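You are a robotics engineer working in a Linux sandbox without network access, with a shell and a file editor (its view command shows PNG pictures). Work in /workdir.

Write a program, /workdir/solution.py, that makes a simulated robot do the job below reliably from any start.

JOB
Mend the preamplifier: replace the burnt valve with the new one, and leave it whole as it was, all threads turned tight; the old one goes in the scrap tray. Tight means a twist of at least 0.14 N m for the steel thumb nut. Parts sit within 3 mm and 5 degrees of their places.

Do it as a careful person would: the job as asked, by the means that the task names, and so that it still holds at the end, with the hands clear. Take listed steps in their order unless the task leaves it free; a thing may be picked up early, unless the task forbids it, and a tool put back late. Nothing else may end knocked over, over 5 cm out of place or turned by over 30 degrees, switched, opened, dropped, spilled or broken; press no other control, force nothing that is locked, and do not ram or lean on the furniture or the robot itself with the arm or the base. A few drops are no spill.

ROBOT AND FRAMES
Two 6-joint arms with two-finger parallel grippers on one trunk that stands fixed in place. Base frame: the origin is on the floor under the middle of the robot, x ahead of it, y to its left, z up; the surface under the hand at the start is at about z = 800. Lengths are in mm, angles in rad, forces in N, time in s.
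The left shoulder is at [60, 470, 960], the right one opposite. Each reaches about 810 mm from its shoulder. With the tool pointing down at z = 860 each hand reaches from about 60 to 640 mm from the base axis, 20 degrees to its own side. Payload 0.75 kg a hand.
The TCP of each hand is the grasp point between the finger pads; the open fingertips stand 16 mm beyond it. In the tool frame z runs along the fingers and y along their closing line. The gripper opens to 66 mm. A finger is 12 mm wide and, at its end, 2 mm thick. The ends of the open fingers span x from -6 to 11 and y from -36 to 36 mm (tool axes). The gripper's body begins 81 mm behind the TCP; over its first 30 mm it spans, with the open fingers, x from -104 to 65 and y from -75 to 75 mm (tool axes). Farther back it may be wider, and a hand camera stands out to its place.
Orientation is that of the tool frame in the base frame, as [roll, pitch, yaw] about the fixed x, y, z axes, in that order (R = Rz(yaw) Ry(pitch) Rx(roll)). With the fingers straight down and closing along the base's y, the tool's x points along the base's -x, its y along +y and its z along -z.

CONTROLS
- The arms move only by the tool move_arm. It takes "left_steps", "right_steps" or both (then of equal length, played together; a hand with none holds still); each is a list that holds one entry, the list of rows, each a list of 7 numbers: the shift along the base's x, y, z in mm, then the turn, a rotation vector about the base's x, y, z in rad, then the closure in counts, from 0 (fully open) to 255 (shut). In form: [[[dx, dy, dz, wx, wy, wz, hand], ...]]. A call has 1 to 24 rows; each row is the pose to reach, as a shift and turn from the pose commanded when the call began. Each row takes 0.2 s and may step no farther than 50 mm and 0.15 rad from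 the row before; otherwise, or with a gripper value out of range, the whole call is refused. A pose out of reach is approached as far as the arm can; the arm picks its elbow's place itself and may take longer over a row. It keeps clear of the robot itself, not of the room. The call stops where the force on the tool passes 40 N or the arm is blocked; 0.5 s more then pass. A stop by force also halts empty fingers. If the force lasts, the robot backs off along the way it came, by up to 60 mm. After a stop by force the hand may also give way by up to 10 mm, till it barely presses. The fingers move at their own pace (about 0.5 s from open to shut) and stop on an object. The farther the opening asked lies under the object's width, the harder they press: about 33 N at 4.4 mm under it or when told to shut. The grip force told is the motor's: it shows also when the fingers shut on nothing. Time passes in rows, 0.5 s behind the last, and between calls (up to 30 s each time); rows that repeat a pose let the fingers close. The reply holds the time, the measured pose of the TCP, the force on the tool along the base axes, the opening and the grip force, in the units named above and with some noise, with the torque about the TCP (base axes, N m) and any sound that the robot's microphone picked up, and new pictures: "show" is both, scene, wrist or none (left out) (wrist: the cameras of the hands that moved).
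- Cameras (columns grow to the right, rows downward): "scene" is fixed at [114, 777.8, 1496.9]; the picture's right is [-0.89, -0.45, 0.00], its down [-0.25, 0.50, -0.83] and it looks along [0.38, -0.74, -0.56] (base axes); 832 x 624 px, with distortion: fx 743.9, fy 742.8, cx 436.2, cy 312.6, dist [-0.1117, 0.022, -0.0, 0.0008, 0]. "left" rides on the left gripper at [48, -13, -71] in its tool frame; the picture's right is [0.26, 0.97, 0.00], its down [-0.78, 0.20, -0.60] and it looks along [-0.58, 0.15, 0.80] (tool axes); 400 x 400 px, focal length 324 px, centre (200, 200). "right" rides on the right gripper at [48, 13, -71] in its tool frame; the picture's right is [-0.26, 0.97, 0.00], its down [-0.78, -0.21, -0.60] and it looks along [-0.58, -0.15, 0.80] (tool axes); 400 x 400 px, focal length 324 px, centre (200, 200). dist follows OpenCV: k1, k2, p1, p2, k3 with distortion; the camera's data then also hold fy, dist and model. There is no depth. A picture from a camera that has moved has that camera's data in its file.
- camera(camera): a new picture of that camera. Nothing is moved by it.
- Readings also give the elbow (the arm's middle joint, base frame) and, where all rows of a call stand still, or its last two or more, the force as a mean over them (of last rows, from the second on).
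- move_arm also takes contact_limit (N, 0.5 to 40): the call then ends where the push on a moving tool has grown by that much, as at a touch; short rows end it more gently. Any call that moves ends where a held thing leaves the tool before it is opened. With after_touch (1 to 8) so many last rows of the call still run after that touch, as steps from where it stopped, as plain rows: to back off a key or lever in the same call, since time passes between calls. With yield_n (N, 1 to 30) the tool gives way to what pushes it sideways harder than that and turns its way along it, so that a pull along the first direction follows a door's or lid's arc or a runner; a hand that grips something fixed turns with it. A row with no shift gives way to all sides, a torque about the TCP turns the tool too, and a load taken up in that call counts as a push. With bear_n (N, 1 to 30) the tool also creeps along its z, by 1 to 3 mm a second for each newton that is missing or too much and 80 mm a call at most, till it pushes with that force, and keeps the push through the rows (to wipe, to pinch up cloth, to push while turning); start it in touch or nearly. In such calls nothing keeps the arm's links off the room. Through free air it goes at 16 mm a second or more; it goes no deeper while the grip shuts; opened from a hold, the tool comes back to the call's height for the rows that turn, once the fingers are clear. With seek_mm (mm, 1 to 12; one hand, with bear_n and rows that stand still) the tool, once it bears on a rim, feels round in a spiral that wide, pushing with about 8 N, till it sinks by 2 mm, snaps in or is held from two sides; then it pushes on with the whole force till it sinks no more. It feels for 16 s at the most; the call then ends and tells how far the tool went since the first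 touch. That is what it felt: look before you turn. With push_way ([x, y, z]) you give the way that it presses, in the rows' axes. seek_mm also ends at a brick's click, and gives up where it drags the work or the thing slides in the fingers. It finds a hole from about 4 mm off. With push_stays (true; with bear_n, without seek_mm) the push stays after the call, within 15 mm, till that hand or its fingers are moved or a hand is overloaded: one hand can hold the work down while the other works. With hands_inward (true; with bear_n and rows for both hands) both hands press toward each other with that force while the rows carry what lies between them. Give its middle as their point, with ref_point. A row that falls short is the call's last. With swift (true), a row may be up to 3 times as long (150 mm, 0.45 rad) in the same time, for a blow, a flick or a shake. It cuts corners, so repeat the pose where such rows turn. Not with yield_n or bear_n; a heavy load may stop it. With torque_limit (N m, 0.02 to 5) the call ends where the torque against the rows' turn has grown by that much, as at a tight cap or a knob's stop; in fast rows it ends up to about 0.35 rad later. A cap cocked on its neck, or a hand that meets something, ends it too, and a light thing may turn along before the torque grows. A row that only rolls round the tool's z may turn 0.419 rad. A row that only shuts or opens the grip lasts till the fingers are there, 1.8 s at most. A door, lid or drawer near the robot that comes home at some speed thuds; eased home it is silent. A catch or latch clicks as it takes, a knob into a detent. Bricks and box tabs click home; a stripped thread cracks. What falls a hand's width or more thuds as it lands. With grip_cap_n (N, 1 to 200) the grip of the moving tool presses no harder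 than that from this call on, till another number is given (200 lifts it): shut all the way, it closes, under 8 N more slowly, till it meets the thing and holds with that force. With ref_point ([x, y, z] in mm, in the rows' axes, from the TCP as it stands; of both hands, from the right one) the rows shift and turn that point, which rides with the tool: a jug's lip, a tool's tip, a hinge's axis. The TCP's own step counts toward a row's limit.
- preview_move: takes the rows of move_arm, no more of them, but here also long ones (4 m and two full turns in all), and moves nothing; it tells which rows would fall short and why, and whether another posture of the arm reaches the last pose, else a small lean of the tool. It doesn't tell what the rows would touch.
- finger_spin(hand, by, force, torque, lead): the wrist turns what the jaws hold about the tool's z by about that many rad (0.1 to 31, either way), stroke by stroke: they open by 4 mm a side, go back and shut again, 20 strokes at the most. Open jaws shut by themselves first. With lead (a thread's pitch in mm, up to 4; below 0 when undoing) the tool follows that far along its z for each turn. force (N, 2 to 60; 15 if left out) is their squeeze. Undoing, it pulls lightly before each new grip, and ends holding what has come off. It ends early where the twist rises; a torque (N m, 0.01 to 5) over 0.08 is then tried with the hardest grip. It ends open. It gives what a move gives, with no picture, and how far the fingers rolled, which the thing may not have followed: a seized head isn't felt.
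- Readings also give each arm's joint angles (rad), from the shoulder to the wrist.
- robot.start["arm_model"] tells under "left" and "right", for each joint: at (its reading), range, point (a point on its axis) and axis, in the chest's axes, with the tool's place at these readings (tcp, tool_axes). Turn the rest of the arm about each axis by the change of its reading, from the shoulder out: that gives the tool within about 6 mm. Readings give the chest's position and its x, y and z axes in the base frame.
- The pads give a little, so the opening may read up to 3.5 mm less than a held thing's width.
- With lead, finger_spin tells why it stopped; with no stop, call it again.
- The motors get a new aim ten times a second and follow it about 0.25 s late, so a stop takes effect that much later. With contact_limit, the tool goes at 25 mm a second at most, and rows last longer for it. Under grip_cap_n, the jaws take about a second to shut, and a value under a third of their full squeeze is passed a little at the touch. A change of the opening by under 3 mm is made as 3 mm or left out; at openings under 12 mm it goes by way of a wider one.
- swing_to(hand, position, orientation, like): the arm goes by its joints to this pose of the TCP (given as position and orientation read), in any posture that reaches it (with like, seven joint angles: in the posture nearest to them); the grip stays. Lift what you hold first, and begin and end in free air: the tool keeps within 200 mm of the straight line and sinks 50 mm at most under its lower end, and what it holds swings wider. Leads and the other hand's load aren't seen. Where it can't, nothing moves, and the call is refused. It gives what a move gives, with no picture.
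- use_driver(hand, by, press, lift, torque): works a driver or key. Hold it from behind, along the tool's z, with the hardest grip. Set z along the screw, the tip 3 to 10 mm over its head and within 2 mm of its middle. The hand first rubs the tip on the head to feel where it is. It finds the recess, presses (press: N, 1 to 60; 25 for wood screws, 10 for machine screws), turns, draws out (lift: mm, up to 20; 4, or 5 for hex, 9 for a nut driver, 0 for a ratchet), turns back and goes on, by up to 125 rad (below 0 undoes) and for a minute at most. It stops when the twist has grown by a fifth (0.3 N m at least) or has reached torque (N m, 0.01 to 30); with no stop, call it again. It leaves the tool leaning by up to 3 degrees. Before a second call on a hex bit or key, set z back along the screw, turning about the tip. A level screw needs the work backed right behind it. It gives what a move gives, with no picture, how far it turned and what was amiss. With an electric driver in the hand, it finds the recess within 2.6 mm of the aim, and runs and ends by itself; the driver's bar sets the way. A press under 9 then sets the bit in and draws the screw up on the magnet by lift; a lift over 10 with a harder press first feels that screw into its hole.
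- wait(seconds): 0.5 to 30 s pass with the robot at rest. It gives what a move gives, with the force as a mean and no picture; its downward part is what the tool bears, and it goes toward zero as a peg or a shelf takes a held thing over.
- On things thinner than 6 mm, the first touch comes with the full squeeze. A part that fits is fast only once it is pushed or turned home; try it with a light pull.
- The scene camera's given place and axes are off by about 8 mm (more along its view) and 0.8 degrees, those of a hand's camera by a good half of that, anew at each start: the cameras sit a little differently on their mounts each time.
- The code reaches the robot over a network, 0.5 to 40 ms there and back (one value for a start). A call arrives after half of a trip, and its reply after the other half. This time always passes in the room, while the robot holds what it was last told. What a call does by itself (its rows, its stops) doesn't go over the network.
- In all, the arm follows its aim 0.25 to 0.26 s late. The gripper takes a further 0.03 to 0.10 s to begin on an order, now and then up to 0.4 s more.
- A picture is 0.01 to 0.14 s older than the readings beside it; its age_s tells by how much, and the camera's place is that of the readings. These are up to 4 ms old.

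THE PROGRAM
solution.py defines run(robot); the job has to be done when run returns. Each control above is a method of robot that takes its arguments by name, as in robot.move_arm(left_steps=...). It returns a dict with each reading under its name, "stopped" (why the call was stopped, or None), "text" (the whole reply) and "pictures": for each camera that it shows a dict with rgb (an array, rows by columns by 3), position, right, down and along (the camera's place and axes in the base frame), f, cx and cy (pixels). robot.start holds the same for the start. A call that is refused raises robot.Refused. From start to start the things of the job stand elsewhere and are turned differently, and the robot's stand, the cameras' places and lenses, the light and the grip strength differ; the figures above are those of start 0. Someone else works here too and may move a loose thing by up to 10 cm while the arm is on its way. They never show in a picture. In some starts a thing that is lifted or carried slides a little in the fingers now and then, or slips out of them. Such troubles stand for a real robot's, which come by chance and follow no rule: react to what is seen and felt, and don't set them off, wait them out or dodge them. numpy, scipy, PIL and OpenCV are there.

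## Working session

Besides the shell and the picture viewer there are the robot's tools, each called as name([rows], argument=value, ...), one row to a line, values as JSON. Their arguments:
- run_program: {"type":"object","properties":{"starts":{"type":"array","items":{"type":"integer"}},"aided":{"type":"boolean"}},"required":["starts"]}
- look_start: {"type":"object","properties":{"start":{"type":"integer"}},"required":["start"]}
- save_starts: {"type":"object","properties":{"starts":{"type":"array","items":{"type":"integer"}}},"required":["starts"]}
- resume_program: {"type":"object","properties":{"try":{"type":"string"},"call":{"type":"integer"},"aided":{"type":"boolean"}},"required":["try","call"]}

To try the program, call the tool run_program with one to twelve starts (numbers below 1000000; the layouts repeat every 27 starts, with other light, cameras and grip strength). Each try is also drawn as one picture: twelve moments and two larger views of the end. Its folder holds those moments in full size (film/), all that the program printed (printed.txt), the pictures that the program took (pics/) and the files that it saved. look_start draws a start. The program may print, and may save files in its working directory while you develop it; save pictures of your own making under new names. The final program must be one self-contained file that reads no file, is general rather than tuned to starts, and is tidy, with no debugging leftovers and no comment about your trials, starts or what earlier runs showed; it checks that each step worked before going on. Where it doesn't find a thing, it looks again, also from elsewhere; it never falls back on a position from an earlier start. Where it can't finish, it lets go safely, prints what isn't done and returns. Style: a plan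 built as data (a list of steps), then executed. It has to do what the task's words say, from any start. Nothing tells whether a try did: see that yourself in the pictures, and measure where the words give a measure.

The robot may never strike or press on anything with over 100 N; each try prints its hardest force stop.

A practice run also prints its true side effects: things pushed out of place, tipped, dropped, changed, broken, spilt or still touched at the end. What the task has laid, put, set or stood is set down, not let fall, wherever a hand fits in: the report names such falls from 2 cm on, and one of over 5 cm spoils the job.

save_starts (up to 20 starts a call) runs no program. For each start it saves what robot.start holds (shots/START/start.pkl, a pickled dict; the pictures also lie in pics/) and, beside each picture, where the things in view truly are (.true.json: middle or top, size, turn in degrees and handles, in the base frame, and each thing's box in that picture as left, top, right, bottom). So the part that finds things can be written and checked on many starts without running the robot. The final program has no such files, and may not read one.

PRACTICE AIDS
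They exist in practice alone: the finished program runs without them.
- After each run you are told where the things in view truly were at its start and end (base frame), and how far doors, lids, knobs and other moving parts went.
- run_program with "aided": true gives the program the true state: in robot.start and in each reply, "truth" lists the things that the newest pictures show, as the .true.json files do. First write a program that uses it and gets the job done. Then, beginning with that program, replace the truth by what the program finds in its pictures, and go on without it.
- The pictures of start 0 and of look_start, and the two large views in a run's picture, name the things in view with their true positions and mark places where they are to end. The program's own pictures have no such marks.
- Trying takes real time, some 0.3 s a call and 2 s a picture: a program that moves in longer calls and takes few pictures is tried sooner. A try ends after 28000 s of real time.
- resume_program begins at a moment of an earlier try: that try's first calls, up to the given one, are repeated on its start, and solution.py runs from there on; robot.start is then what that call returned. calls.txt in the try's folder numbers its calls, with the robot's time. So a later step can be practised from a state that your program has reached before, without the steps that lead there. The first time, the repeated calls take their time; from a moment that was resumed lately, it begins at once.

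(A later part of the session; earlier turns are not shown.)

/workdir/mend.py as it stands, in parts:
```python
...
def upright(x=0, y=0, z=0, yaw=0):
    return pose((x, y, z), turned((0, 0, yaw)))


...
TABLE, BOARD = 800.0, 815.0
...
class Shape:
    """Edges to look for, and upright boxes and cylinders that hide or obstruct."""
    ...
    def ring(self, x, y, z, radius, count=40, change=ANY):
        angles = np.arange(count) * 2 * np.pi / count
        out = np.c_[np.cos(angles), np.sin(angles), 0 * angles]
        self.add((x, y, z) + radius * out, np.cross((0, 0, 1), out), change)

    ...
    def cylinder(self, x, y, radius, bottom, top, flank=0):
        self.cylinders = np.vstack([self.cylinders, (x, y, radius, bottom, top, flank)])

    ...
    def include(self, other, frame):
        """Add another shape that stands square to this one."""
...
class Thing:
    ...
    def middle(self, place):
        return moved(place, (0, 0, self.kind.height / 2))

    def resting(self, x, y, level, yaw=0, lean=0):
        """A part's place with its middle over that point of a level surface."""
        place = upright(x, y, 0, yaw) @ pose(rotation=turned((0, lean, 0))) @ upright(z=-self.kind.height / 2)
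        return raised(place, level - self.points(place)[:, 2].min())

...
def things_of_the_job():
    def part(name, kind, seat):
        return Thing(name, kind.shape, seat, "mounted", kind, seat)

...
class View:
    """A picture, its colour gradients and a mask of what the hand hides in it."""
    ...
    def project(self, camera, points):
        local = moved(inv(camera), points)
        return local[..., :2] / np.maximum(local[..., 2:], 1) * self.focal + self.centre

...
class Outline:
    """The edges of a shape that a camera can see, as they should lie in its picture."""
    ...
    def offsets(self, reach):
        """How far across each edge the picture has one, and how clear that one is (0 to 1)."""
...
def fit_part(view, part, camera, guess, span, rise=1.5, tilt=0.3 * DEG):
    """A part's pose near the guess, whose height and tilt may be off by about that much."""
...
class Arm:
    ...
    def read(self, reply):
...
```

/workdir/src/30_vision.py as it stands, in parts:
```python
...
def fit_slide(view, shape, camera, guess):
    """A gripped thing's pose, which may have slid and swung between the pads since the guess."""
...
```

View /workdir/runs/054_start9/film.png

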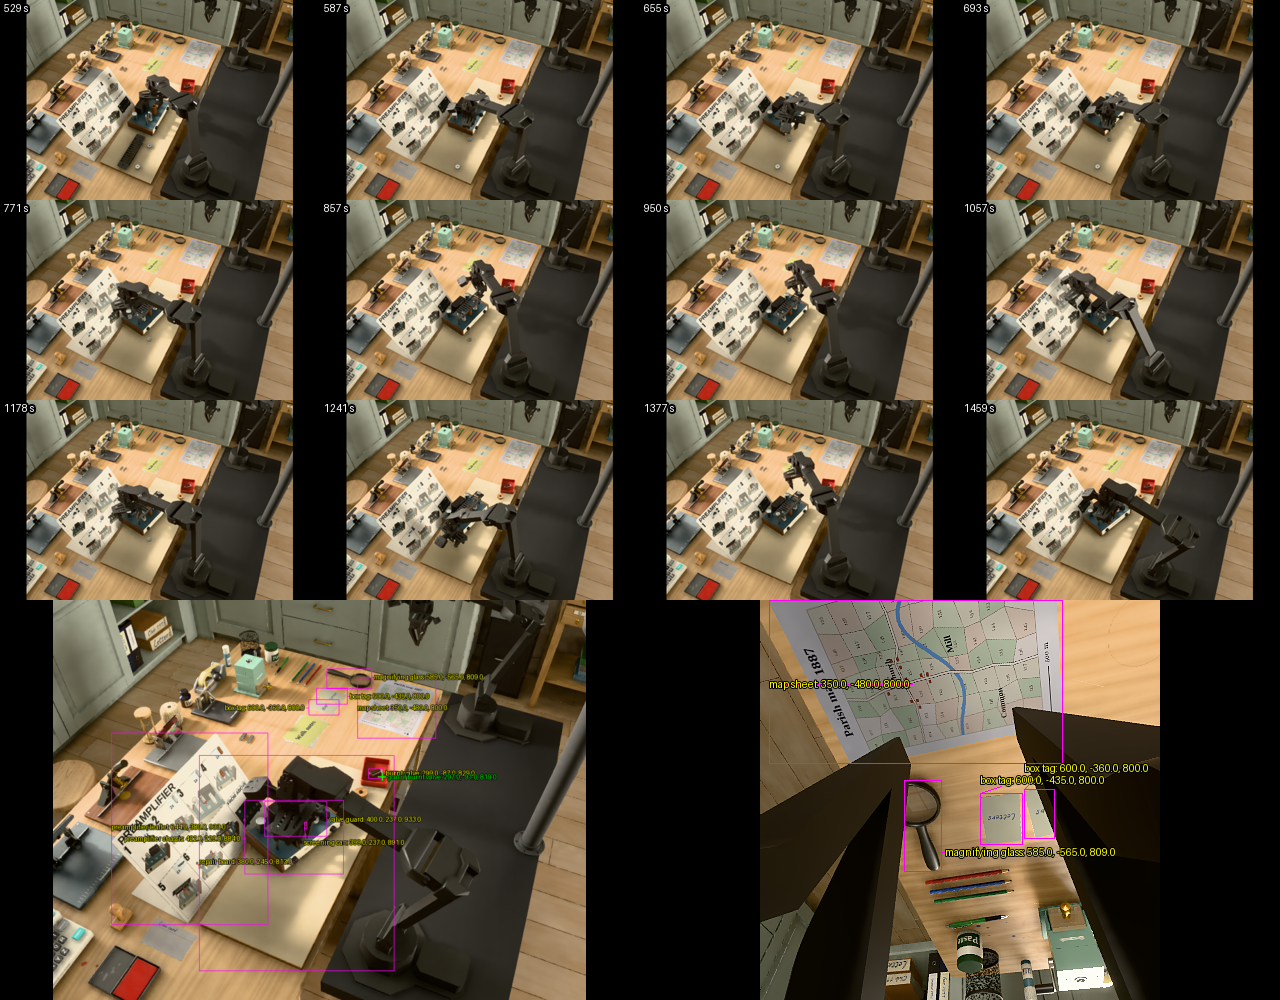

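```bash
cd /workdir; sed -n 60,260p runs/054_start9/trace.txt | grep -v "roll 0.004" | cut -c1-190 | head -120; sed -n '500,512p' runs/054_start9/calls.txt | cut -c1-200; sed -n '500,512p' runs/045_start9/calls.txt | cut -c1-200
```

```text
 602   899   roll -0.02   [  0.2 -91.2 953.9] [ 6.9 -7.1  8.8] twist 0.04 20.3 q6 -0.108
 603   900   roll -0.03   [  0.2 -91.2 953.8] [ 5.5 -6.5  7.7] twist 0.03 20.2 q6 -0.147
 604   900   roll -0.03   [  0.2 -91.2 953.7] [ 7.5 -8.  11.5] twist 0.04 20.0 q6 -0.179
 605   901   roll -0.03   [ -0.2 -91.1 953.8] [-3.2  1.9  1.3] twist -0.03 19.8 q6 -0.209
 606   902   roll -0.03   [ -0.3 -91.  953.7] [ 2.1 -2.9  5.7] twist 0.05 19.6 q6 -0.232
 607   902   roll -0.029   [ -0.3 -91.  953.7] [ 1.  -1.6  4.7] twist 0.12 19.5 q6 -0.253
 608   903   roll -0.022   [ -0.3 -91.  953.6] [ 4.6 -5.4  8.2] twist 0.18 19.5 q6 -0.267
 609   904   roll -0.016   [ -0.3 -90.9 953.6] [ 5.9 -5.4  8.7] twist 0.25 19.5 q6 -0.277
 610   904   roll -0.009   [ -0.3 -90.9 953.5] [ 0.9 -2.3  4.2] twist 0.18 19.5 q6 -0.289
 611   905   roll -0.016   [ -0.4 -90.9 953.5] [ 4.8 -4.3  8.7] twist 0.29 19.5 q6 -0.3
 612   906   roll -0.005   [ -0.5 -90.9 953.5] [ 4.  -4.2  7.6] twist 0.27 19.5 q6 -0.304
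 613   907   roll -0.007   [ -0.4 -90.9 953.4] [ 4.6 -4.2  7.2] twist 0.38 19.5 q6 -0.312
 614   907   roll -0.002   [ -0.4 -90.9 953.4] [ 3.7 -4.2  8.4] twist 0.31 19.5 q6 -0.316
 614   907   tighten right nut left pinch [ -0.4 -90.9 953.4] yaw -47 tilt 1 [ 3.7 -4.2  8.4] 19.5 
 614   907   screw_down right nut left pinch [ -0.4 -90.9 953.4] yaw -47 tilt 1 [ 3.7 -4.2  8.4] 19.5 
 617   910   release right nut left pinch [ -1.2 -90.3 976.6] yaw -47 tilt 1 [ 0.9 -1.6 -5.5] 31.5 
 618   910   sight left 0.6 294 [-0.1 -0.  -0.1  0.   0.  -0. ] at [  0.4 -91.4 985.8]
 618   910   rise -0.5
 620   912   sight left 0.6 389 [ 0.3 -0.1  0.1  0.  -0.  -0.1] at [   1.4  -90.3 1014.4]
 622   914   sight left 0.63 308 [-0.2  0.  -0.   0.  -0.  -0. ] at [  3.  -90.3 981.4]
 623   915   trim [ 0.9  0.9  2.3 -0.  -0.3  0. ] -> [ 0.4 -0.6  1.1  0.2 -0.2 -0.2] 1 True
 625   917   trim [ 0.5  0.5  3.5 -0.2 -0.2  0. ] -> [ 0.3  0.4  1.  -0.   0.1  0. ] 1 True
 626   918   take right nut left pinch [  0.3 -89.6 955. ] yaw -31 tilt 0 [-1.7  1.4 -1.2] 30.9 [([350.0, 363.0, 822.0], 1.0, 180), ([392.0, 142.0, 949.0], -172.0, 0)]
 628   919   sight left 0.58 283 [ 0.1 -0.1  0.  -0.  -0.   0.1] at [  2.5 -90.1 964.2]
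 673   953   release right nut left pinch [ -1.5 -89.9 976.7] yaw -22 tilt 0 [ 0.7 -1.4 -6.7] 30.7 
 675   957   sight left 0.62 396 [-0.1  0.5 -0.   0.   0.  -0. ] at [   1.6   91.1 1016.7]
 677   958   sight left 0.58 326 [-0.   0.1  0.  -0.   0.  -0. ] at [  1.6  91.  981.1]
 678   960   trim [-0.8  1.4  1.9  0.1 -0.1  0.1] -> [-0.6 -0.1 -0.3  0.1  0.1  0. ] 1 True
 680   962   trim [ 1.  -0.1  4.5 -0.  -0.4 -0.1] -> [-0.1  0.1  1.2  0.1  0.1 -0.1] 1 True
 681   963   take left nut left pinch [  0.1  90.1 955.1] yaw -9 tilt 0 [ 8.  -2.3  1.6] 30.7 [([350.0, 363.0, 822.0], 1.0, 180), ([392.0, 142.0, 949.0], -165.0, 0)]
 683   963   sight left 0.54 303 [-0.2  0.3  0.  -0.  -0.  -0. ] at [  2.3  90.4 964.3]
 727   997   release left nut left pinch [ -0.5  89.9 976.5] yaw 2 tilt 0 [ 1.  -0.5 -7.4] 31.3 
 729   998   sight left 0.62 398 [-0.  -0.2 -0.  -0.   0.  -0. ] at [   1.7   90.5 1015.1]
 729   998   thing 0.24 85 [-2.1 -8.7  0.   0.  -0.   0. ] mid [ -2.1  81.3 949. ] lean 0 
 729   998 MISHAP the left nut is not where it was
 734  1003   sight left 0.7 721 [ 0.1 -0.3  0.1  0.  -0.  -0. ] at [ -23.4  -11.2 1058. ]
 736  1006   sight left 0.78 346 [-0.   0.1  0.   0.  -0.   0. ] at [   5.5   85.6 1023.9]
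 736  1006   joint 1 0.11 mid [  1.   92.4 953.7] z [0.01, -0.05, 1.0] [([-89.0, 116.0, 822.0], 180), ([1.0, -90.0, 949.0], 0)]
 736  1006   joint 1 0.05 mid [ -5.   96.9 951.1] z [0.01, 0.03, -1.0] [([-89.0, 116.0, 822.0], 180), ([1.0, -90.0, 949.0], 0)]
 738  1008   sight left 0.58 388 [ 0.2  0.  -0.   0.  -0.  -0. ] at [-22.2  65.9 990.7]
 738  1008   likely 1.1 [([128.0, 140.0, 887.0], 90)] [([-89.0, 116.0, 822.0], 180), ([1.0, -90.0, 949.0], 0)]
 740  1012   joint 1 0.31 mid [130.1 118.4 889. ] z [0.13, -0.99, 0.01] [([-89.0, 116.0, 822.0], 180), ([1.0, -90.0, 949.0], 0)]
 740  1012   joint 1 0.14 mid [126.7 117.4 888.3] z [-0.28, 0.96, 0.02] [([-89.0, 116.0, 822.0], 180), ([1.0, -90.0, 949.0], 0)]
 743  1020   sight left 0.67 438 [-0.1  0.3  0.2 -0.  -0.  -0. ] at [126.  122.3 972. ]
 743  1020   joint 2 0.28 mid [131.3 118.5 887.4] z [0.12, -0.99, 0.01] [([-89.0, 116.0, 822.0], 180), ([1.0, -90.0, 949.0], 0)]
 743  1020   joint 2 0.25 mid [132.5 113.1 889.7] z [-0.21, 0.98, 0.01] [([-89.0, 116.0, 822.0], 180), ([1.0, -90.0, 949.0], 0)]
 747  1032   sight left 0.83 159 [ 0.4  0.4 -0.   0.   0.  -0. ] at [141.5 114.8 989.2]
 747  1032   joint 3 0.27 mid [139.5 119.5 885.8] z [0.12, -0.99, 0.01] [([-89.0, 116.0, 822.0], 180), ([1.0, -90.0, 949.0], 0)]
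 747  1032   joint 3 0.23 mid [140.5 111.1 888.2] z [-0.24, 0.97, 0.03] [([-89.0, 116.0, 822.0], 180), ([1.0, -90.0, 949.0], 0)]
 749  1037   sight left 0.71 386 [-0.2 -0.4 -0.2  0.   0.  -0. ] at [ -10.3   60.2 1024.8]
 749  1037   joint 1 0.33 mid [-14.8  66.2 953.9] z [-0.0, 1.0, -0.0] [([-89.0, 116.0, 822.0], 180), ([1.0, -90.0, 949.0], 0)]
 749  1037   joint 1 0.31 mid [-14.7  70.2 953.5] z [0.0, -1.0, 0.0] [([-89.0, 116.0, 822.0], 180), ([1.0, -90.0, 949.0], 0)]
 751  1043   sight left 0.66 585 [-0.2 -1.2  0.2 -0.  -0.  -0.1] at [ -19.1   64.8 1026.2]
 751  1043   joint 2 0.17 mid [-10.7  67.7 951.3] z [-0.0, 1.0, 0.07] [([-89.0, 116.0, 822.0], 180), ([1.0, -90.0, 949.0], 0)]
 751  1043   joint 2 0.29 mid [-14.   70.2 950.5] z [0.01, -1.0, 0.0] [([-89.0, 116.0, 822.0], 180), ([1.0, -90.0, 949.0], 0)]
 754  1052   sight left 0.74 252 [-0.6  1.   0.1  0.   0.   0. ] at [  -7.7   75.5 1017.7]
 754  1052   joint 3 0.2 mid [ -9.8  63.6 950.2] z [0.03, -1.0, 0.06] [([-89.0, 116.0, 822.0], 180), ([1.0, -90.0, 949.0], 0)]
 754  1052   joint 3 0.19 mid [-10.7  67.8 951.5] z [-0.0, 1.0, 0.08] [([-89.0, 116.0, 822.0], 180), ([1.0, -90.0, 949.0], 0)]
 756  1058   sight left 0.76 76 [ 0.7  0.2  0.2 -0.  -0.  -0. ] at [112.2  99.7 965.9]
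 756  1058   joint 1 0.19 mid [125.4 105.1 848.6] z [0.18, -0.98, -0.01] [([-89.0, 116.0, 822.0], 180), ([1.0, -90.0, 949.0], 0)]
 756  1058   joint 1 0.21 mid [124.8 115.  849.8] z [-0.19, 0.98, 0.02] [([-89.0, 116.0, 822.0], 180), ([1.0, -90.0, 949.0], 0)]
 758  1060   sight left 0.83 84 [ 0.2 -0.1 -0.   0.  -0.  -0. ] at [104.3  46.4 945.8]
 758  1060   joint 1 0.16 mid [108.4  50.9 868.6] z [0.04, -0.0, 1.0] [([-89.0, 116.0, 822.0], 180), ([1.0, -90.0, 949.0], 0)]
 758  1060   joint 1 0.22 mid [108.7  50.8 868.3] z [-0.04, -0.02, -1.0] [([-89.0, 116.0, 822.0], 180), ([1.0, -90.0, 949.0], 0)]
 760  1061   sight left 0.8 88 [ 0.1  0.1 -0.  -0.  -0.   0. ] at [102.5  98.7 960.2]
 760  1061   joint 1 0.06 mid [109.8 103.7 871.4] z [-0.08, -1.0, -0.03] [([-89.0, 116.0, 822.0], 180), ([1.0, -90.0, 949.0], 0)]
 760  1061   joint 1 0.07 mid [106.3  93.4 870.6] z [-0.04, 1.0, -0.06] [([-89.0, 116.0, 822.0], 180), ([1.0, -90.0, 949.0], 0)]
 762  1063   joint 1 0.15 mid [130.  141.5 887.2] z [0.6, -0.8, -0.02] [([-89.0, 116.0, 822.0], 180), ([1.0, -90.0, 949.0], 0)]
 762  1063   joint 1 0.33 mid [133.2 136.5 888.3] z [-0.4, 0.91, -0.04] [([-89.0, 116.0, 822.0], 180), ([1.0, -90.0, 949.0], 0)]
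 765  1070   sight left 0.71 499 [-0.1  0.   0.1 -0.  -0.  -0. ] at [128.1 146.4 989.2]
 765  1070   joint 2 0.27 mid [141.2 144.9 885.5] z [-0.46, 0.89, -0.02] [([-89.0, 116.0, 822.0], 180), ([1.0, -90.0, 949.0], 0)]
 765  1070   joint 2 0.24 mid [137.2 141.1 886.8] z [0.59, -0.8, -0.11] [([-89.0, 116.0, 822.0], 180), ([1.0, -90.0, 949.0], 0)]
 769  1083   sight left 0.85 141 [ 0.4  0.4 -0.1  0.   0.   0. ] at [ 152.1  134.6 1006.8]
 769  1083   joint 3 0.24 mid [141.5 144.7 885.3] z [-0.48, 0.87, -0.01] [([-89.0, 116.0, 822.0], 180), ([1.0, -90.0, 949.0], 0)]
 769  1083   joint 3 0.26 mid [143.7 139.8 885.6] z [0.61, -0.78, -0.13] [([-89.0, 116.0, 822.0], 180), ([1.0, -90.0, 949.0], 0)]
 771  1085   sight left 0.76 283 [-1.1 -0.2 -0.2  0.   0.  -0. ] at [ 62.4  68.3 989.8]
 771  1085   likely 1.7 [([108.0, 297.0, 887.0], 90)] [([-89.0, 116.0, 822.0], 180), ([1.0, -90.0, 949.0], 0)]
 773  1092   joint 1 0.32 mid [ 99.9 309.9 888.7] z [-0.74, -0.66, 0.13] [([-89.0, 116.0, 822.0], 180), ([1.0, -90.0, 949.0], 0)]
 773  1092   joint 1 0.2 mid [ 97.6 307.7 888. ] z [0.76, 0.64, -0.1] [([-89.0, 116.0, 822.0], 180), ([1.0, -90.0, 949.0], 0)]
 776  1099   sight left 0.66 249 [ 0.7 -0.3  0.3  0.  -0.  -0. ] at [ 92.9 317.1 991.2]
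 776  1099   joint 2 0.23 mid [104.1 318.5 888.7] z [-0.82, -0.55, 0.16] [([-89.0, 116.0, 822.0], 180), ([1.0, -90.0, 949.0], 0)]
 776  1099   joint 2 0.14 mid [ 91.2 303.8 889.9] z [0.8, 0.59, -0.11] [([-89.0, 116.0, 822.0], 180), ([1.0, -90.0, 949.0], 0)]
 778  1103   sight left 0.66 348 [-0.3 -0.9 -0.   0.   0.  -0.1] at [-89.6  89.5 990.3]
 778  1103   likely 1.5 [([-50.0, -65.0, 860.0], 90)] [([-89.0, 116.0, 822.0], 180), ([1.0, -90.0, 949.0], 0)]
 780  1110   sight left 0.6 446 [ 0.6  0.2 -0.1  0.  -0.  -0. ] at [-58.2 -80.5 978.8]
 780  1110   joint 1 0.1 mid [-44.7 -78.6 870.1] z [0.95, -0.0, 0.31] [([-89.0, 116.0, 822.0], 180), ([1.0, -90.0, 949.0], 0)]
 780  1110   joint 1 0.23 mid [-53.7 -81.  868.3] z [-1.0, -0.02, -0.02] [([-89.0, 116.0, 822.0], 180), ([1.0, -90.0, 949.0], 0)]
 782  1112   sight left 0.7 119 [ 0.  -0.3  0.  -0.  -0.   0. ] at [ -70.2 -138.9  964.3]
 782  1112   joint 1 0.0 mid [ -47.4 -142.2  825.9] z [-0.94, -0.33, -0.0] [([-89.0, 116.0, 822.0], 180), ([1.0, -90.0, 949.0], 0)]
 782  1112   joint 1 0.01 mid [ -47.4 -141.8  825.9] z [0.94, 0.33, 0.0] [([-89.0, 116.0, 822.0], 180), ([1.0, -90.0, 949.0], 0)]
 784  1115   sight left 0.72 384 [-0.4  0.4 -0.4  0.   0.   0.1] at [-57.4  74.1 960.7]
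 784  1115   joint 1 0.34 mid [-54.8  77.6 859.4] z [-1.0, 0.05, -0.03] [([-89.0, 116.0, 822.0], 180), ([1.0, -90.0, 949.0], 0)]
 784  1115   joint 1 0.15 mid [-55.5  75.1 858.6] z [1.0, 0.04, -0.03] [([-89.0, 116.0, 822.0], 180), ([1.0, -90.0, 949.0], 0)]
 787  1122   sight left 0.67 467 [-0.3 -0.6  0.3 -0.  -0.1 -0.1] at [-58.1  92.8 979.8]
 787  1122   joint 2 0.32 mid [-53.6  77.4 856.1] z [-1.0, 0.01, 0.0] [([-89.0, 116.0, 822.0], 180), ([1.0, -90.0, 949.0], 0)]
 787  1122   joint 2 0.28 mid [-53.6  76.4 855.5] z [1.0, 0.03, -0.01] [([-89.0, 116.0, 822.0], 180), ([1.0, -90.0, 949.0], 0)]
 790  1133   sight left 0.78 191 [-0.8  0.8  0.1  0.  -0.   0. ] at [-43.1  62.5 985.3]
 790  1133   joint 3 0.36 mid [-50.6  73.  850.1] z [-1.0, -0.04, 0.09] [([-89.0, 116.0, 822.0], 180), ([1.0, -90.0, 949.0], 0)]
 790  1133   joint 3 0.3 mid [-53.9  76.1 854.1] z [1.0, 0.0, -0.06] [([-89.0, 116.0, 822.0], 180), ([1.0, -90.0, 949.0], 0)]
 793  1139   sight left 0.66 474 [ 0.8 -0.2  0.1 -0.  -0.   0. ] at [ -4.4 -28.9 987.9]
 793  1139   likely 0.8 [([85.0, -105.0, 870.0], 90)] [([-89.0, 116.0, 822.0], 180), ([1.0, -90.0, 949.0], 0)]
 795  1144   sight left 0.8 90 [ 0.4  0.3  0.   0.  -0.   0. ] at [  91.3 -118.   941.8]
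 795  1144   joint 1 0.29 mid [  89.1 -112.7  871.9] z [0.03, -1.0, 0.07] [([-89.0, 116.0, 822.0], 180), ([1.0, -90.0, 949.0], 0)]
 795  1144   joint 1 0.08 mid [  87.  -115.2  870.1] z [-0.02, 1.0, -0.06] [([-89.0, 116.0, 822.0], 180), ([1.0, -90.0, 949.0], 0)]
 798  1150   sight left 0.75 127 [-0.1 -0.5  0.1 -0.  -0.  -0. ] at [  85.5 -108.4  954.2]
 798  1150   joint 2 0.16 mid [  89.  -112.7  872.2] z [0.02, -1.0, 0.07] [([-89.0, 116.0, 822.0], 180), ([1.0, -90.0, 949.0], 0)]
 798  1150   joint 2 0.03 mid [  85.3 -115.8  868.3] z [-0.0, 0.99, -0.12] [([-89.0, 116.0, 822.0], 180), ([1.0, -90.0, 949.0], 0)]
 801  1157   sight left 0.72 106 [ 0.3  0.2 -0.1  0.   0.   0. ] at [107.8 -16.1 991.8]
 801  1157   joint 1 0.48 mid [107.2 -11.  921.8] z [0.03, -1.0, 0.08] [([-89.0, 116.0, 822.0], 180), ([1.0, -90.0, 949.0], 0)]
 801  1157   joint 1 0.33 mid [105.  -10.9 921. ] z [-0.09, 0.99, -0.07] [([-89.0, 116.0, 822.0], 180), ([1.0, -90.0, 949.0], 0)]
 803  1162   sight left 0.72 363 [ 0.1 -0.4  0.1 -0.  -0.   0. ] at [102.3 -10.5 992.8]
 803  1162   joint 2 0.25 mid [112.5  -6.2 919.2] z [0.07, -1.0, 0.06] [([-89.0, 116.0, 822.0], 180), ([1.0, -90.0, 949.0], 0)]
 803  1162   joint 2 0.17 mid [105.1 -11.  921.1] z [-0.08, 0.99, -0.09] [([-89.0, 116.0, 822.0], 180), ([1.0, -90.0, 949.0], 0)]
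 806  1172   likely 1.1 [([-95.0, 132.0, 826.0], 90)] [([-89.0, 116.0, 822.0], 180), ([1.0, -90.0, 949.0], 0)]
 809  1182   sight left 0.77 718 [-0.4  0.3  0.4  0.1 -0.   0.1] at [ 26.  153.9 989.8]
 809  1182   likely 1.8 [([-88.0, 117.0, 822.0], 0)] [([-89.0, 116.0, 822.0], 180), ([1.0, -90.0, 949.0], 0)]
 811  1189   sight left 0.66 210 [-0.1  0.9 -0.   0.   0.  -0. ] at [-81.9 114.6 893.1]
 811  1189   joint 1 0.61 mid [-91.1 116.  823.1] z [0.01, 0.06, 1.0] [([-89.0, 116.0, 822.0], 180), ([1.0, -90.0, 949.0], 0)]
 811  1189   joint 1 0.6 mid [-90.7 116.3 825.6] z [-0.0, -0.05, -1.0] [([-89.0, 116.0, 822.0], 180), ([1.0, -90.0, 949.0], 0)]
 814  1196   sight left 0.64 190 [-0.2 -0.2  0.1  0.  -0.  -0. ] at [-96.  125.3 923.8]
500 730.4 s move_arm
501 731.1 s move_arm
502 731.8 s move_arm
503 732.5 s move_arm
504 733.2 s move_arm
505 733.9 s move_arm
506 734.6 s move_arm
507 735.6 s move_arm
508 736.5 s move_arm
509 737.8 s move_arm
510 743.2 s move_arm
511 744.1 s move_arm
512 744.8 s move_arm
500 731.0 s move_arm
501 731.7 s move_arm
502 732.4 s move_arm
503 733.1 s move_arm
504 733.8 s move_arm
505 734.6 s move_arm
506 735.3 s move_arm
507 736.2 s move_arm
508 736.9 s move_arm
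509 738.2 s move_arm
510 743.7 s move_arm
511 743.7 s camera
512 745.1 s move_arm
```

```bash
cd /workdir; awk '$1>=811' runs/054_start9/trace.txt | grep -v -E "roll -0.0|trim" | sed 's/\[(\[.*//' | cut -c1-170 | head -150
```

```text
 811  1189   sight left 0.66 210 [-0.1  0.9 -0.   0.   0.  -0. ] at [-81.9 114.6 893.1]
 811  1189   joint 1 0.61 mid [-91.1 116.  823.1] z [0.01, 0.06, 1.0] 
 811  1189   joint 1 0.6 mid [-90.7 116.3 825.6] z [-0.0, -0.05, -1.0] 
 814  1196   sight left 0.64 190 [-0.2 -0.2  0.1  0.  -0.  -0. ] at [-96.  125.3 923.8]
 814  1196   joint 2 0.47 mid [-89.6 115.9 820.2] z [-0.06, 0.15, 0.99] 
 814  1196   joint 2 0.43 mid [-89.5 116.8 822.6] z [0.04, -0.02, -1.0] 
 817  1207   sight left 0.67 115 [-0.3 -0.3 -0.1 -0.   0.   0. ] at [-73.8  91.4 978.2]
 817  1207   joint 3 0.54 mid [-89.1 115.7 819.5] z [-0.09, 0.27, 0.96] 
 817  1207   joint 3 0.44 mid [-89.3 116.7 822.2] z [0.04, -0.0, -1.0] 
 819  1212   thing 0.52 83 [-0.4 -0.8  0.2  0.  -0.1  0. ] mid [-89.6 114.9 819.7] lean 17 
 821  1215   thing 0.4 84 [ 0.1  0.5 -0.   0.1  0.   0. ] mid [-89.4 115.4 819.7] lean 16 
 825  1219   take left nut left pinch [-90.3 116.4 824.7] yaw 108 tilt 30 [-1.3  0.1  1.5] 30.9 
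 826  1220   shut left nut left pinch [-90.4 116.6 824.7] yaw 108 tilt 30 [-1.3 -1.2 -0.6] 20.7 
 827  1222   lift left nut left pinch [-91.7 116.6 844.9] yaw 108 tilt 30 [-0.2 -0.7 -9.1] 20.7 
 830  1228   slide 0.45 [-1.   0.   1.2 -0.  -0.2 -0. ] err (array([0.6, 0.6, 1.9]), 164)
 835  1234   release left nut left pinch [-58.1 186.  849.9] yaw 45 tilt 13 [ 0.5 -0.3 -8.2] 31.5 
 836  1234   thing 0.66 84 [ 2.4  1.1 -0.2 -0.  -0.   0. ] mid [-56.7 186.6 821.8] lean 0 
 836  1234   set_down left nut left pinch [-57.3 185.6 850.4] yaw 45 tilt 13 [ 0.5 -0.3 -8.2] 31.5 
 838  1238   thing 0.67 85 [ 1.3 -0.2  0.4  0.  -0.   0. ] mid [-55.4 186.4 822.2] lean 0 
 840  1240   thing 0.62 84 [ 0.  -1.  -0.1  0.  -0.  -0. ] mid [-55.4 185.4 822.1] lean 0 
 844  1244   take left nut left pinch [-55.  185.7 827.4] yaw 90 tilt 0 [4.1 0.1 0.1] 30.9 
 845  1245   shut left nut left pinch [-55.  185.6 827.4] yaw 90 tilt 0 [4.  0.1 0.9] 19.2 
 846  1247    ! stopped in row 4 (left hand): the held thing left the tool; the commanded pose is now the measured one
 846  1247 MISHAP stopped in row 4 (left hand): the held thing left the tool; the commanded pose is now the measured one
 852  1257   sight left 0.72 604 [ 0.2 -0.  -0.   0.  -0.  -0.1] at [ -24.3  -11.5 1056.6]
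 854  1261   sight left 0.58 152 [ 0.4  0.3  0.   0.  -0.  -0.1] at [-70.7 174.7 989.8]
 854  1261   likely 1.5 
 856  1265   sight left 0.45 91 [ 0.3  0.1  0.   0.  -0.  -0. ] at [-60.6 176.  922. ]
 856  1265   joint 1 0.76 mid [-58.4 182.7 825. ] z [-0.03, -0.02, 1.0] 
 856  1265   joint 1 0.53 mid [-57.6 182.9 825.6] z [0.01, 0.02, -1.0] 
 858  1270   sight left 0.74 173 [ 0.3  0.  -0.  -0.  -0.   0. ] at [-61.4 180.8 895.3]
 858  1270   joint 2 0.46 mid [-55.3 183.5 818.8] z [-0.13, 0.12, 0.98] 
 858  1270   joint 2 0.47 mid [-56.7 183.2 825.7] z [0.22, 0.08, -0.97] 
 861  1281   joint 3 0.43 mid [-56.8 183.3 826.7] z [0.27, 0.1, -0.96] 
 861  1281   joint 3 0.47 mid [-55.1 183.1 818.9] z [-0.16, 0.2, 0.97] 
 863  1285   thing 0.54 85 [0.  0.5 0.2 0.3 0.1 0. ] mid [-55.1 183.6 819.1] lean 15 
 865  1286   thing 0.47 85 [-0.8  0.  -0.  -0.2  0.1 -0. ] mid [-55.9 183.6 819.1] lean 15 
 870  1292   take left nut left pinch [-56.8 184.7 823.8] yaw 129 tilt 0 [-0.3  0.4 -0.5] 30.9 
 871  1292   shut left nut left pinch [-56.8 184.7 823.8] yaw 129 tilt 0 [1.  0.2 0.3] 19.6 
 872  1294   lift left nut left pinch [-56.8 185.  844.1] yaw 129 tilt 1 [-0.7  0.4 -7.2] 19.6 
 875  1302   slide 0.35 [ 0.   0.   0.3 -0.  -0.2 -0. ] err (array([-2. , -0.1,  2.7]), 165)
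 881  1309   release left nut left pinch [-59.1 186.1 848.2] yaw 16 tilt 15 [-0.9  0.6 -8.9] 31.5 
 882  1309   thing 0.55 85 [-2.  -0.7  0.  -0.  -0.  -0. ] mid [-62.  184.3 822. ] lean 0 
 882  1309   set_down left nut left pinch [-58.4 185.9 848.1] yaw 16 tilt 15 [-0.9  0.6 -8.9] 31.5 
 884  1312   thing 0.68 85 [ 0.8  0.8  0.6  0.  -0.  -0. ] mid [-61.2 185.  822.6] lean 0 
 886  1313   thing 0.58 85 [-0.3 -0.4  0.   0.  -0.   0. ] mid [-61.5 184.6 822.6] lean 0 
 889  1317   take left nut left pinch [-62.2 184.8 827.3] yaw 15 tilt 1 [-2.2 -0.3  0.3] 31.5 
 890  1318   shut left nut left pinch [-61.6 184.9 827.3] yaw 15 tilt 0 [4.1 0.5 2.3] 19.4 
 891  1319   lift left nut left pinch [-62.5 184.7 847.6] yaw 16 tilt 1 [-0.7  0.1 -7.5] 19.4 
 894  1324   sight left 0.8 192 [-0.2 -0.3 -0.1 -0.   0.   0. ] at [   1.3   89.3 1002. ]
 894  1324   slide 0.43 [ 0.3 -0.  -0.9 -0.   0.2 -0. ] err (array([ 2.3, -0.3, -0.3]), 180)
 896  1325   sight left 0.79 175 [-0.  -0.1 -0.1  0.   0.  -0. ] at [  3.2  89.  988.2]
 896  1325   slide 0.38 [ 0.1  0.  -0.2 -0.  -0.1 -0. ] err (array([2. , 0.6, 0.4]), 180)
 897  1326   hover left nut left pinch [  0.4  89.2 973.6] yaw -9 tilt 0 [13.5 -3.7  1.5] 19.4 
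 901  1331   land 6.1 [ 0.8  4.9 10.4] [-1.7  0.7  6.2]
 902  1332   pull -9 [  0.6  95.1 964.9] [ 0.6  0.1 13.7] 19.4 lifting -13.5
 902  1332   touch -0.6 [-0.   0.1 -0.6 -0.2  0.6  0.8] seat [0.8 5. ]
 905  1336   land 5.9 [ 0.5 -0.2 10.9] [-3.9  0.6  3.6]
 906  1337   pull -9 [  0.3  90.  964.8] [-1.3  0.4 10.8] 19.4 lifting -11.5
 906  1337   touch -0.1 [ 0.5 -0.  -0.1 -0.1  0.5 -0.7] seat [ 0.5 -0.1]
 910  1342   land 6.0 [-0.   0.7 10.9] [-5.3  1.7  2.9]
 911  1343   pull -9 [ -0.2  90.8 964.8] [-0.8  0.4 10.9] 19.4 lifting -11.4
 911  1343   touch -0.1 [ 0.6  0.4 -0.1  0.2  0.5 -0. ] seat [-0.   0.8]
 914  1347   land 5.8 [-0.2 -0.4 11. ] [-5.8  1.9  2.1]
 915  1348   pull -9 [ -0.2  89.8 964.8] [-1.3 -0.7 10.4] 19.4 lifting -11.0
 915  1348   touch -0.1 [-0.2  0.4 -0.1 -0.1  0.9  0. ] seat [-0.1 -0.3]
 919  1352   land 5.7 [ 1.1  0.7 10.7] [-3.5  1.7  4.2]
 920  1353   pull -9 [  0.9  90.8 964.6] [-1.   1.1 10.1] 19.4 lifting -10.8
 920  1353   touch -0.3 [-0.   0.3 -0.3  0.2  0.7  0.3] seat [1.1 0.8]
 924  1358   land 5.8 [-2.1  0.5 10.7] [-0.4 -0.6  2.7]
 925  1359   pull -9 [ -3.   89.8 959.3] [ 2.1 -1.2  5.8] 19.4 lifting -4.6
 926  1360   pull -9 [ -3.1  89.9 954.6] [ 4.6 -1.7  6.2] 19.4 lifting -3.8
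 927  1361   pull -9 [ -3.   89.8 953.8] [-1.4  1.4 10.9] 19.2 lifting -12.0
 927  1361   touch -11.1 [ -1.1  -0.5 -11.1  -0.1   2.2   0.2] seat [-3.1 -0.2]
 927  1361   enter left nut left pinch [ -3.   89.8 953.8] yaw -9 tilt 2 [-1.4  1.4 10.9] 19.2 
 927  1361   settle left nut left pinch [ -3.   89.8 953.8] yaw -9 tilt 2 [-1.4  1.4 10.9] 19.2 
 928  1362   roll -1.571   [ -1.   91.5 954.1] [ 1.1 -0.6 -0.7] twist -0.0 19.2 q6 -1.597
 933  1372   roll -3.142   [ -0.9  88.9 959.7] [-3.6  1.   3.4] twist 0.07 12.0 q6 -1.578
 933  1372 MISHAP the fingers lost the left nut
 935  1377   sight left 0.63 387 [ 0.1 -0.1 -0.   0.   0.   0. ] at [   2.   -90.4 1012.7]
 935  1377   thing 0.55 85 [-0.5  0.2  0.2 -0.  -0.  -0. ] mid [ -0.5 -89.8 949.2] lean 0 
 937  1378   sight left 0.62 300 [ 0.1  0.1  0.  -0.   0.   0. ] at [  2.3 -91.9 980.1]
 937  1378   thing 0.53 85 [-0.6 -0.1  0.3 -0.  -0.  -0. ] mid [ -1.1 -89.9 949.6] lean 0 
 942  1384   take right nut left pinch [ -1.5 -89.7 954.2] yaw -32 tilt 0 [ 3.3 -2.8  0.3] 30.9 
 944  1391   roll -1.571  0.08 [  1.7 -96.2 954.3] [ 5.7 -6.9 -0.1] twist 0.08 14.7 q6 0.012
 944  1391 MISHAP the fingers lost the right nut
 949  1396   sight left 0.65 712 [ 4.7 -1.8  0.1 -0.  -0.   2.7] at [ -19.8  -11.5 1059. ]
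 951  1400   sight left 0.63 408 [ 0.2 -0.1 -0.   0.   0.   0. ] at [   0.5  -90.  1012.6]
 951  1400   thing 0.54 85 [-0.   0.1  0.1 -0.  -0.  -0. ] mid [ -1.1 -89.8 949.7] lean 0 
 953  1401   sight left 0.61 314 [-0.  -0.1 -0.  -0.   0.   0. ] at [  1.4 -90.8 979.9]
 953  1401   thing 0.61 85 [-0.4 -0.5  0.2 -0.  -0.   0. ] mid [ -1.5 -90.2 949.9] lean 0 
 959  1408   take right nut left pinch [ -1.3 -90.2 955.9] yaw -30 tilt 0 [-4.3  3.5 -2.6] 30.7 
 962  1416    ! stopped in row 21 (left hand): the held thing left the tool; the commanded pose is now the measured one
 962  1416   roll -1.571 STOP 0.08 [ -1.7 -92.6 954.6] [-4.   3.9 -2.3] twist -0.01 0.0 q6 0.083
 962  1416 MISHAP stopped in row 21 (left hand): the held thing left the tool; the commanded pose is now the measured one
 967  1422   sight left 0.62 703 [10.5 -4.8  0.1  0.  -0.   5.5] at [ -15.4  -16.2 1057. ]
 969  1424   sight left 0.56 432 [-0.2 -0.1 -0.1  0.   0.   0. ] at [  -0.6  -90.  1012.9]
 969  1424   thing 0.56 85 [ 0.   0.3  0.2 -0.   0.   0. ] mid [ -1.5 -89.9 950.1] lean 0 
 971  1426   sight left 0.62 327 [ 0.2  0.   0.  -0.  -0.   0. ] at [ -0.4 -90.5 979.1]
 971  1426   thing 0.65 85 [-0.3 -0.1  0.2 -0.  -0.   0. ] mid [ -1.8 -90.  950.4] lean 0 
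 974  1429   take right nut left pinch [ -1.5 -90.4 955.7] yaw -25 tilt 0 [-3.8  5.1 -3. ] 30.9 
 977  1434   roll -3.142   [ -1.7 -91.  954.6] [-0.7  0.7  3.5] twist 0.44 20.3 q6 -1.525
 979  1436   sight left 0.5 271 [ 0.2 -0.3  0.1 -0.  -0.  -0.1] at [ -0.  -92.5 963.2]
 983  1440   tighten right nut left pinch [ -1.1 -91.7 954.5] yaw -26 tilt 0 [ 0.5 -2.2  5.9] 20.7 
 983  1440   screw_down right nut left pinch [ -1.1 -91.7 954.5] yaw -26 tilt 0 [ 0.5 -2.2  5.9] 20.7 
 986  1443   release right nut left pinch [ -1.8 -91.4 974.6] yaw -26 tilt 0 [ 0.8 -0.2 -7. ] 30.7 
 987  1443   sight left 0.61 330 [ 0.3  0.3  0.  -0.  -0.   0. ] at [  0.4 -91.8 983.8]
 987  1443   rise -1.0
 989  1446   sight left 0.62 682 [-0.9 -0.1  0.  -0.  -0.   0.4] at [ -25.9  -11.8 1057.6]
 992  1454   tray True (array([  21.3, -344.2,  815. ]), 125) 
 993  1454   covered 0.124
```

```bash
cd /workdir; cat > t81.py <<'E'
import pickle,glob,sys,numpy as np,cv2
from mend import *
np.set_printoptions(precision=1,suppress=True,linewidth=200)
T=things_of_the_job()
def load(f):
    d=pickle.load(open(f,'rb')); v=View(d['pic']); v.hidden=np.unpackbits(d['hidden'])[:160000].reshape(400,400).copy(); return d,v
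def crop(d,v,part,place,r=40,k=5,draw=True):
    c=v.project(d['cam'],part.middle(place)); im=(255*(np.asarray(d['pic']['rgb'])[...,::-1]/255.)**.7).astype(np.uint8)
    A=np.array([[k,0,-(c[0]-r)*k+k/2-.5],[0,k,-(c[1]-r)*k+k/2-.5]]); im=cv2.warpAffine(im,A,(2*r*k,2*r*k),flags=cv2.INTER_CUBIC)
    if draw:
        o=Outline(v,part.shape,inv(place)@d['cam']); off,w=o.offsets(2)
        for p,dd,ww in zip(o.pixels,off,w): cv2.circle(im,tuple(np.round((p-c+r)*k).astype(int)),2,(0,255,0) if ww>0 and abs(dd)<1 else (0,0,255),-1)
    return im
if __name__=='__main__':
    p=T['left nut']; cols=[]
    for n in (811,814,817,856,858):
        d,v=load(f'runs/054_start9/ov/{n:04d}.joint'); x,y,_=p.middle(d['frame'])
        f=fit_part(v,p,d['cam'],p.resting(x,y,BOARD,0,np.pi),16); g=fit_part(v,p,d['cam'],p.resting(x,y,BOARD,0,0),16); print(n,round(f.support,2),round(f.least,2),round(g.support,2),round(g.least,2))
        cols.append(np.vstack([crop(d,v,p,f.frame,32,4,False),crop(d,v,p,f.frame,32,4),crop(d,v,p,g.frame,32,4)]))
    cv2.imwrite('v/a.png',np.hstack(cols))
E
python3 t81.py
```

```text
811 0.45 0.4 0.59 0.55
814 0.55 0.48 0.72 0.6
817 0.53 0.43 0.67 0.58
856 0.48 0.43 0.64 0.52
858 0.56 0.48 0.71 0.61
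```

View /workdir/v/a.png

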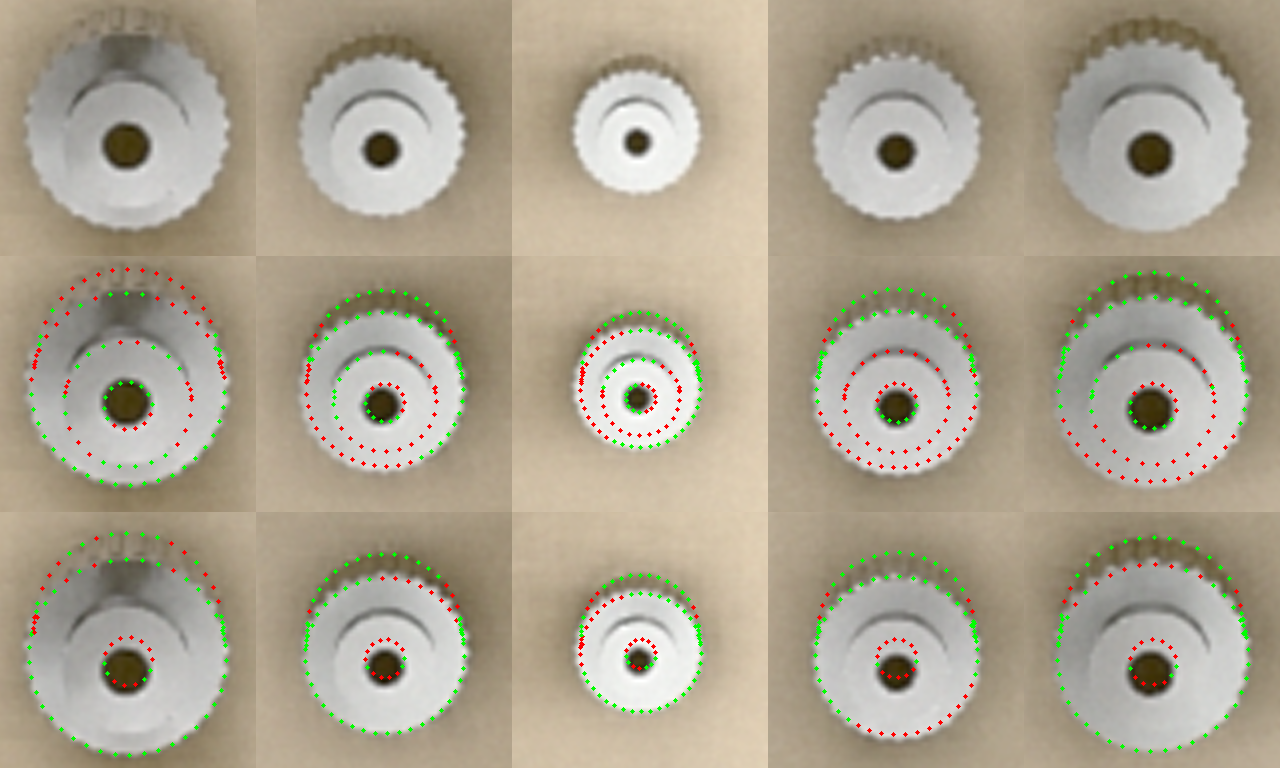

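```bash
cd /workdir; cat > t82.py <<'E'
from t81 import *
from dataclasses import replace
p=T['left nut']
def nut(h,rb,rh,nb=12,nh=28,H=14,R=10.8,R2=10.9):
    s=Shape(); s.cylinder(0,0,R,h,H,5); s.ring(0,0,H,R); s.ring(0,0,h,R2); s.cylinder(0,0,rb,0,h,2); s.ring(0,0,0,rb,nb)
    for z in (0,H): s.ring(0,0,z,rh,nh)
    return s
V=[load(f'runs/054_start9/ov/{n:04d}.joint') for n in (811,814,817,856,858,861)]
import glob
U=[load(f) for f in sorted(glob.glob('runs/045_start*/ov/*.pkl'))+sorted(glob.glob('runs/043_start*/ov/*.pkl'))]; U=[u for u in U if 'nut' in u[0]['name']][:14]
def sc(S,q,lean,key='support'):
    out=[]
    for d,v in S:
        x,y,_=q.middle(d['frame']); out.append(getattr(fit_part(v,q,d['cam'],q.resting(x,y,BOARD,0,lean),10),key))
    return np.mean(out)
for h in (4,5,6):
  for rh in (2.4,2.65):
   for R in (10.8,11.1):
    q=replace(p,shape=nut(h,7,rh,R=R,R2=R+.1)); print(h,rh,R,'flipped true %.2f false %.2f'%(sc(V,q,np.pi),sc(V,q,0)),'| upright true %.2f false %.2f'%(sc(U,q,0),sc(U,q,np.pi)))
E
python3 t82.py
```

```text
4 2.4 10.8 flipped true 0.61 false 0.57 | upright true 0.37 false 0.27
4 2.4 11.1 flipped true 0.83 false 0.65 | upright true 0.49 false 0.26
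4 2.65 10.8 flipped true 0.56 false 0.62 | upright true 0.34 false 0.26
4 2.65 11.1 flipped true 0.74 false 0.68 | upright true 0.45 false 0.24
5 2.4 10.8 flipped true 0.60 false 0.58 | upright true 0.35 false 0.26
5 2.4 11.1 flipped true 0.79 false 0.66 | upright true 0.49 false 0.24
5 2.65 10.8 flipped true 0.54 false 0.59 | upright true 0.33 false 0.25
5 2.65 11.1 flipped true 0.71 false 0.69 | upright true 0.45 false 0.24
6 2.4 10.8 flipped true 0.59 false 0.53 | upright true 0.34 false 0.26
6 2.4 11.1 flipped true 0.72 false 0.67 | upright true 0.49 false 0.24
6 2.65 10.8 flipped true 0.52 false 0.52 | upright true 0.32 false 0.24
6 2.65 11.1 flipped true 0.64 false 0.67 | upright true 0.45 false 0.23
```

```bash
cd /workdir; cat > t83.py <<'E'
exec(open('t82.py').read().split('for h in (4,5,6)')[0].replace("if 'nut' in u[0]['name']][:14]","if 'nut' in u[0]['name'] and u[0]['frame'][2,3]<830][:16]"))
S=[]
for f in sorted(glob.glob('runs/045_start*/ov/*.slide')+glob.glob('runs/043_start*/ov/*.slide')+glob.glob('runs/037_start*/ov/*.slide')):
    d=pickle.load(open(f,'rb'))
    if 'nut' in d['name']: S.append((d,View(d['pic'])))
print(len(S),len(U))
pinch=upright(z=12)
for R,rh,h in ((10.8,2.65,4),(10.9,2.55,4),(11,2.45,4),(11.1,2.4,4),(11.2,2.3,4),(11.1,2.4,3.3),(11,2.45,4.5)):
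    s=nut(h,7,rh,R=R,R2=R+.1); q=replace(p,shape=s); F=[fit_slide(v,Shape().include(s,inv(pinch)),d['mount'],d['guess']) for d,v in S]
    P=np.array([f.frame[:3,3] for f in F]); 
    if R==10.8: P0=P
    print(R,rh,h,'flipped %.2f %.2f'%(sc(V,q,np.pi),sc(V,q,0)),'| upright %.2f %.2f'%(sc(U,q,0),sc(U,q,np.pi)),'| held %.2f'%np.mean([f.support for f in F]),np.round((P-P0).mean(0),2).tolist(), np.round(P.mean(0),2).tolist())
E
python3 t83.py; grep -h -A1 "touch -[3-9]" runs/04[35]_start*/trace.txt runs/037_start*/trace.txt | grep -B1 "enter.*nut" | grep touch | cut -c1-120
```

```text
26 16
10.8 2.65 4 flipped 0.56 0.62 | upright 0.45 0.30 | held 0.71 [0.0, 0.0, 0.0] [3.42, -0.03, 9.3]
10.9 2.55 4 flipped 0.66 0.69 | upright 0.56 0.31 | held 0.73 [-0.1, 0.0, 0.14] [3.32, -0.03, 9.44]
11 2.45 4 flipped 0.77 0.69 | upright 0.61 0.30 | held 0.71 [-0.25, 0.0, 0.34] [3.17, -0.03, 9.64]
11.1 2.4 4 flipped 0.83 0.65 | upright 0.63 0.29 | held 0.66 [-0.36, 0.01, 0.5] [3.05, -0.02, 9.81]
11.2 2.3 4 flipped 0.83 0.62 | upright 0.62 0.30 | held 0.60 [-0.46, 0.02, 0.48] [2.96, -0.0, 9.78]
11.1 2.4 3.3 flipped 0.81 0.65 | upright 0.60 0.31 | held 0.62 [-0.39, 0.01, 0.51] [3.03, -0.02, 9.81]
11 2.45 4.5 flipped 0.77 0.66 | upright 0.61 0.29 | held 0.69 [-0.11, 0.0, 0.22] [3.31, -0.02, 9.52]
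 529   809   touch -6.1 [-0.6 -0.3 -6.1 -0.1  1.3  0.1] seat [-1.   0.7]
 640   974   touch -6.4 [-0.6 -0.9 -6.4 -0.1  0.9 -0.3] seat [-1.  -0.1]
 408   623   touch -6.3 [-1.3 -0.2 -6.3 -0.   1.3  0.1] seat [-1.3  1.6]
 505   795   touch -6.2 [ 0.1 -0.1 -6.2  0.1  1.5 -0.4] seat [0.2 0. ]
 415   607   touch -6.1 [-0.6 -0.3 -6.1 -0.3  1.1 -0.6] seat [-0.7 -0. ]
 534   772   touch -6.1 [-0.4 -0.9 -6.1 -0.1  1.3 -0.5] seat [-0.9 -0.3]
 524   747   touch -6.2 [ 0.1  0.4 -6.2  0.2  1.  -0.4] seat [-0.2  0.9]
 666   966   touch -6.6 [-0.2  1.2 -6.6  0.5  0.4 -0.3] seat [0.7 1. ]
```

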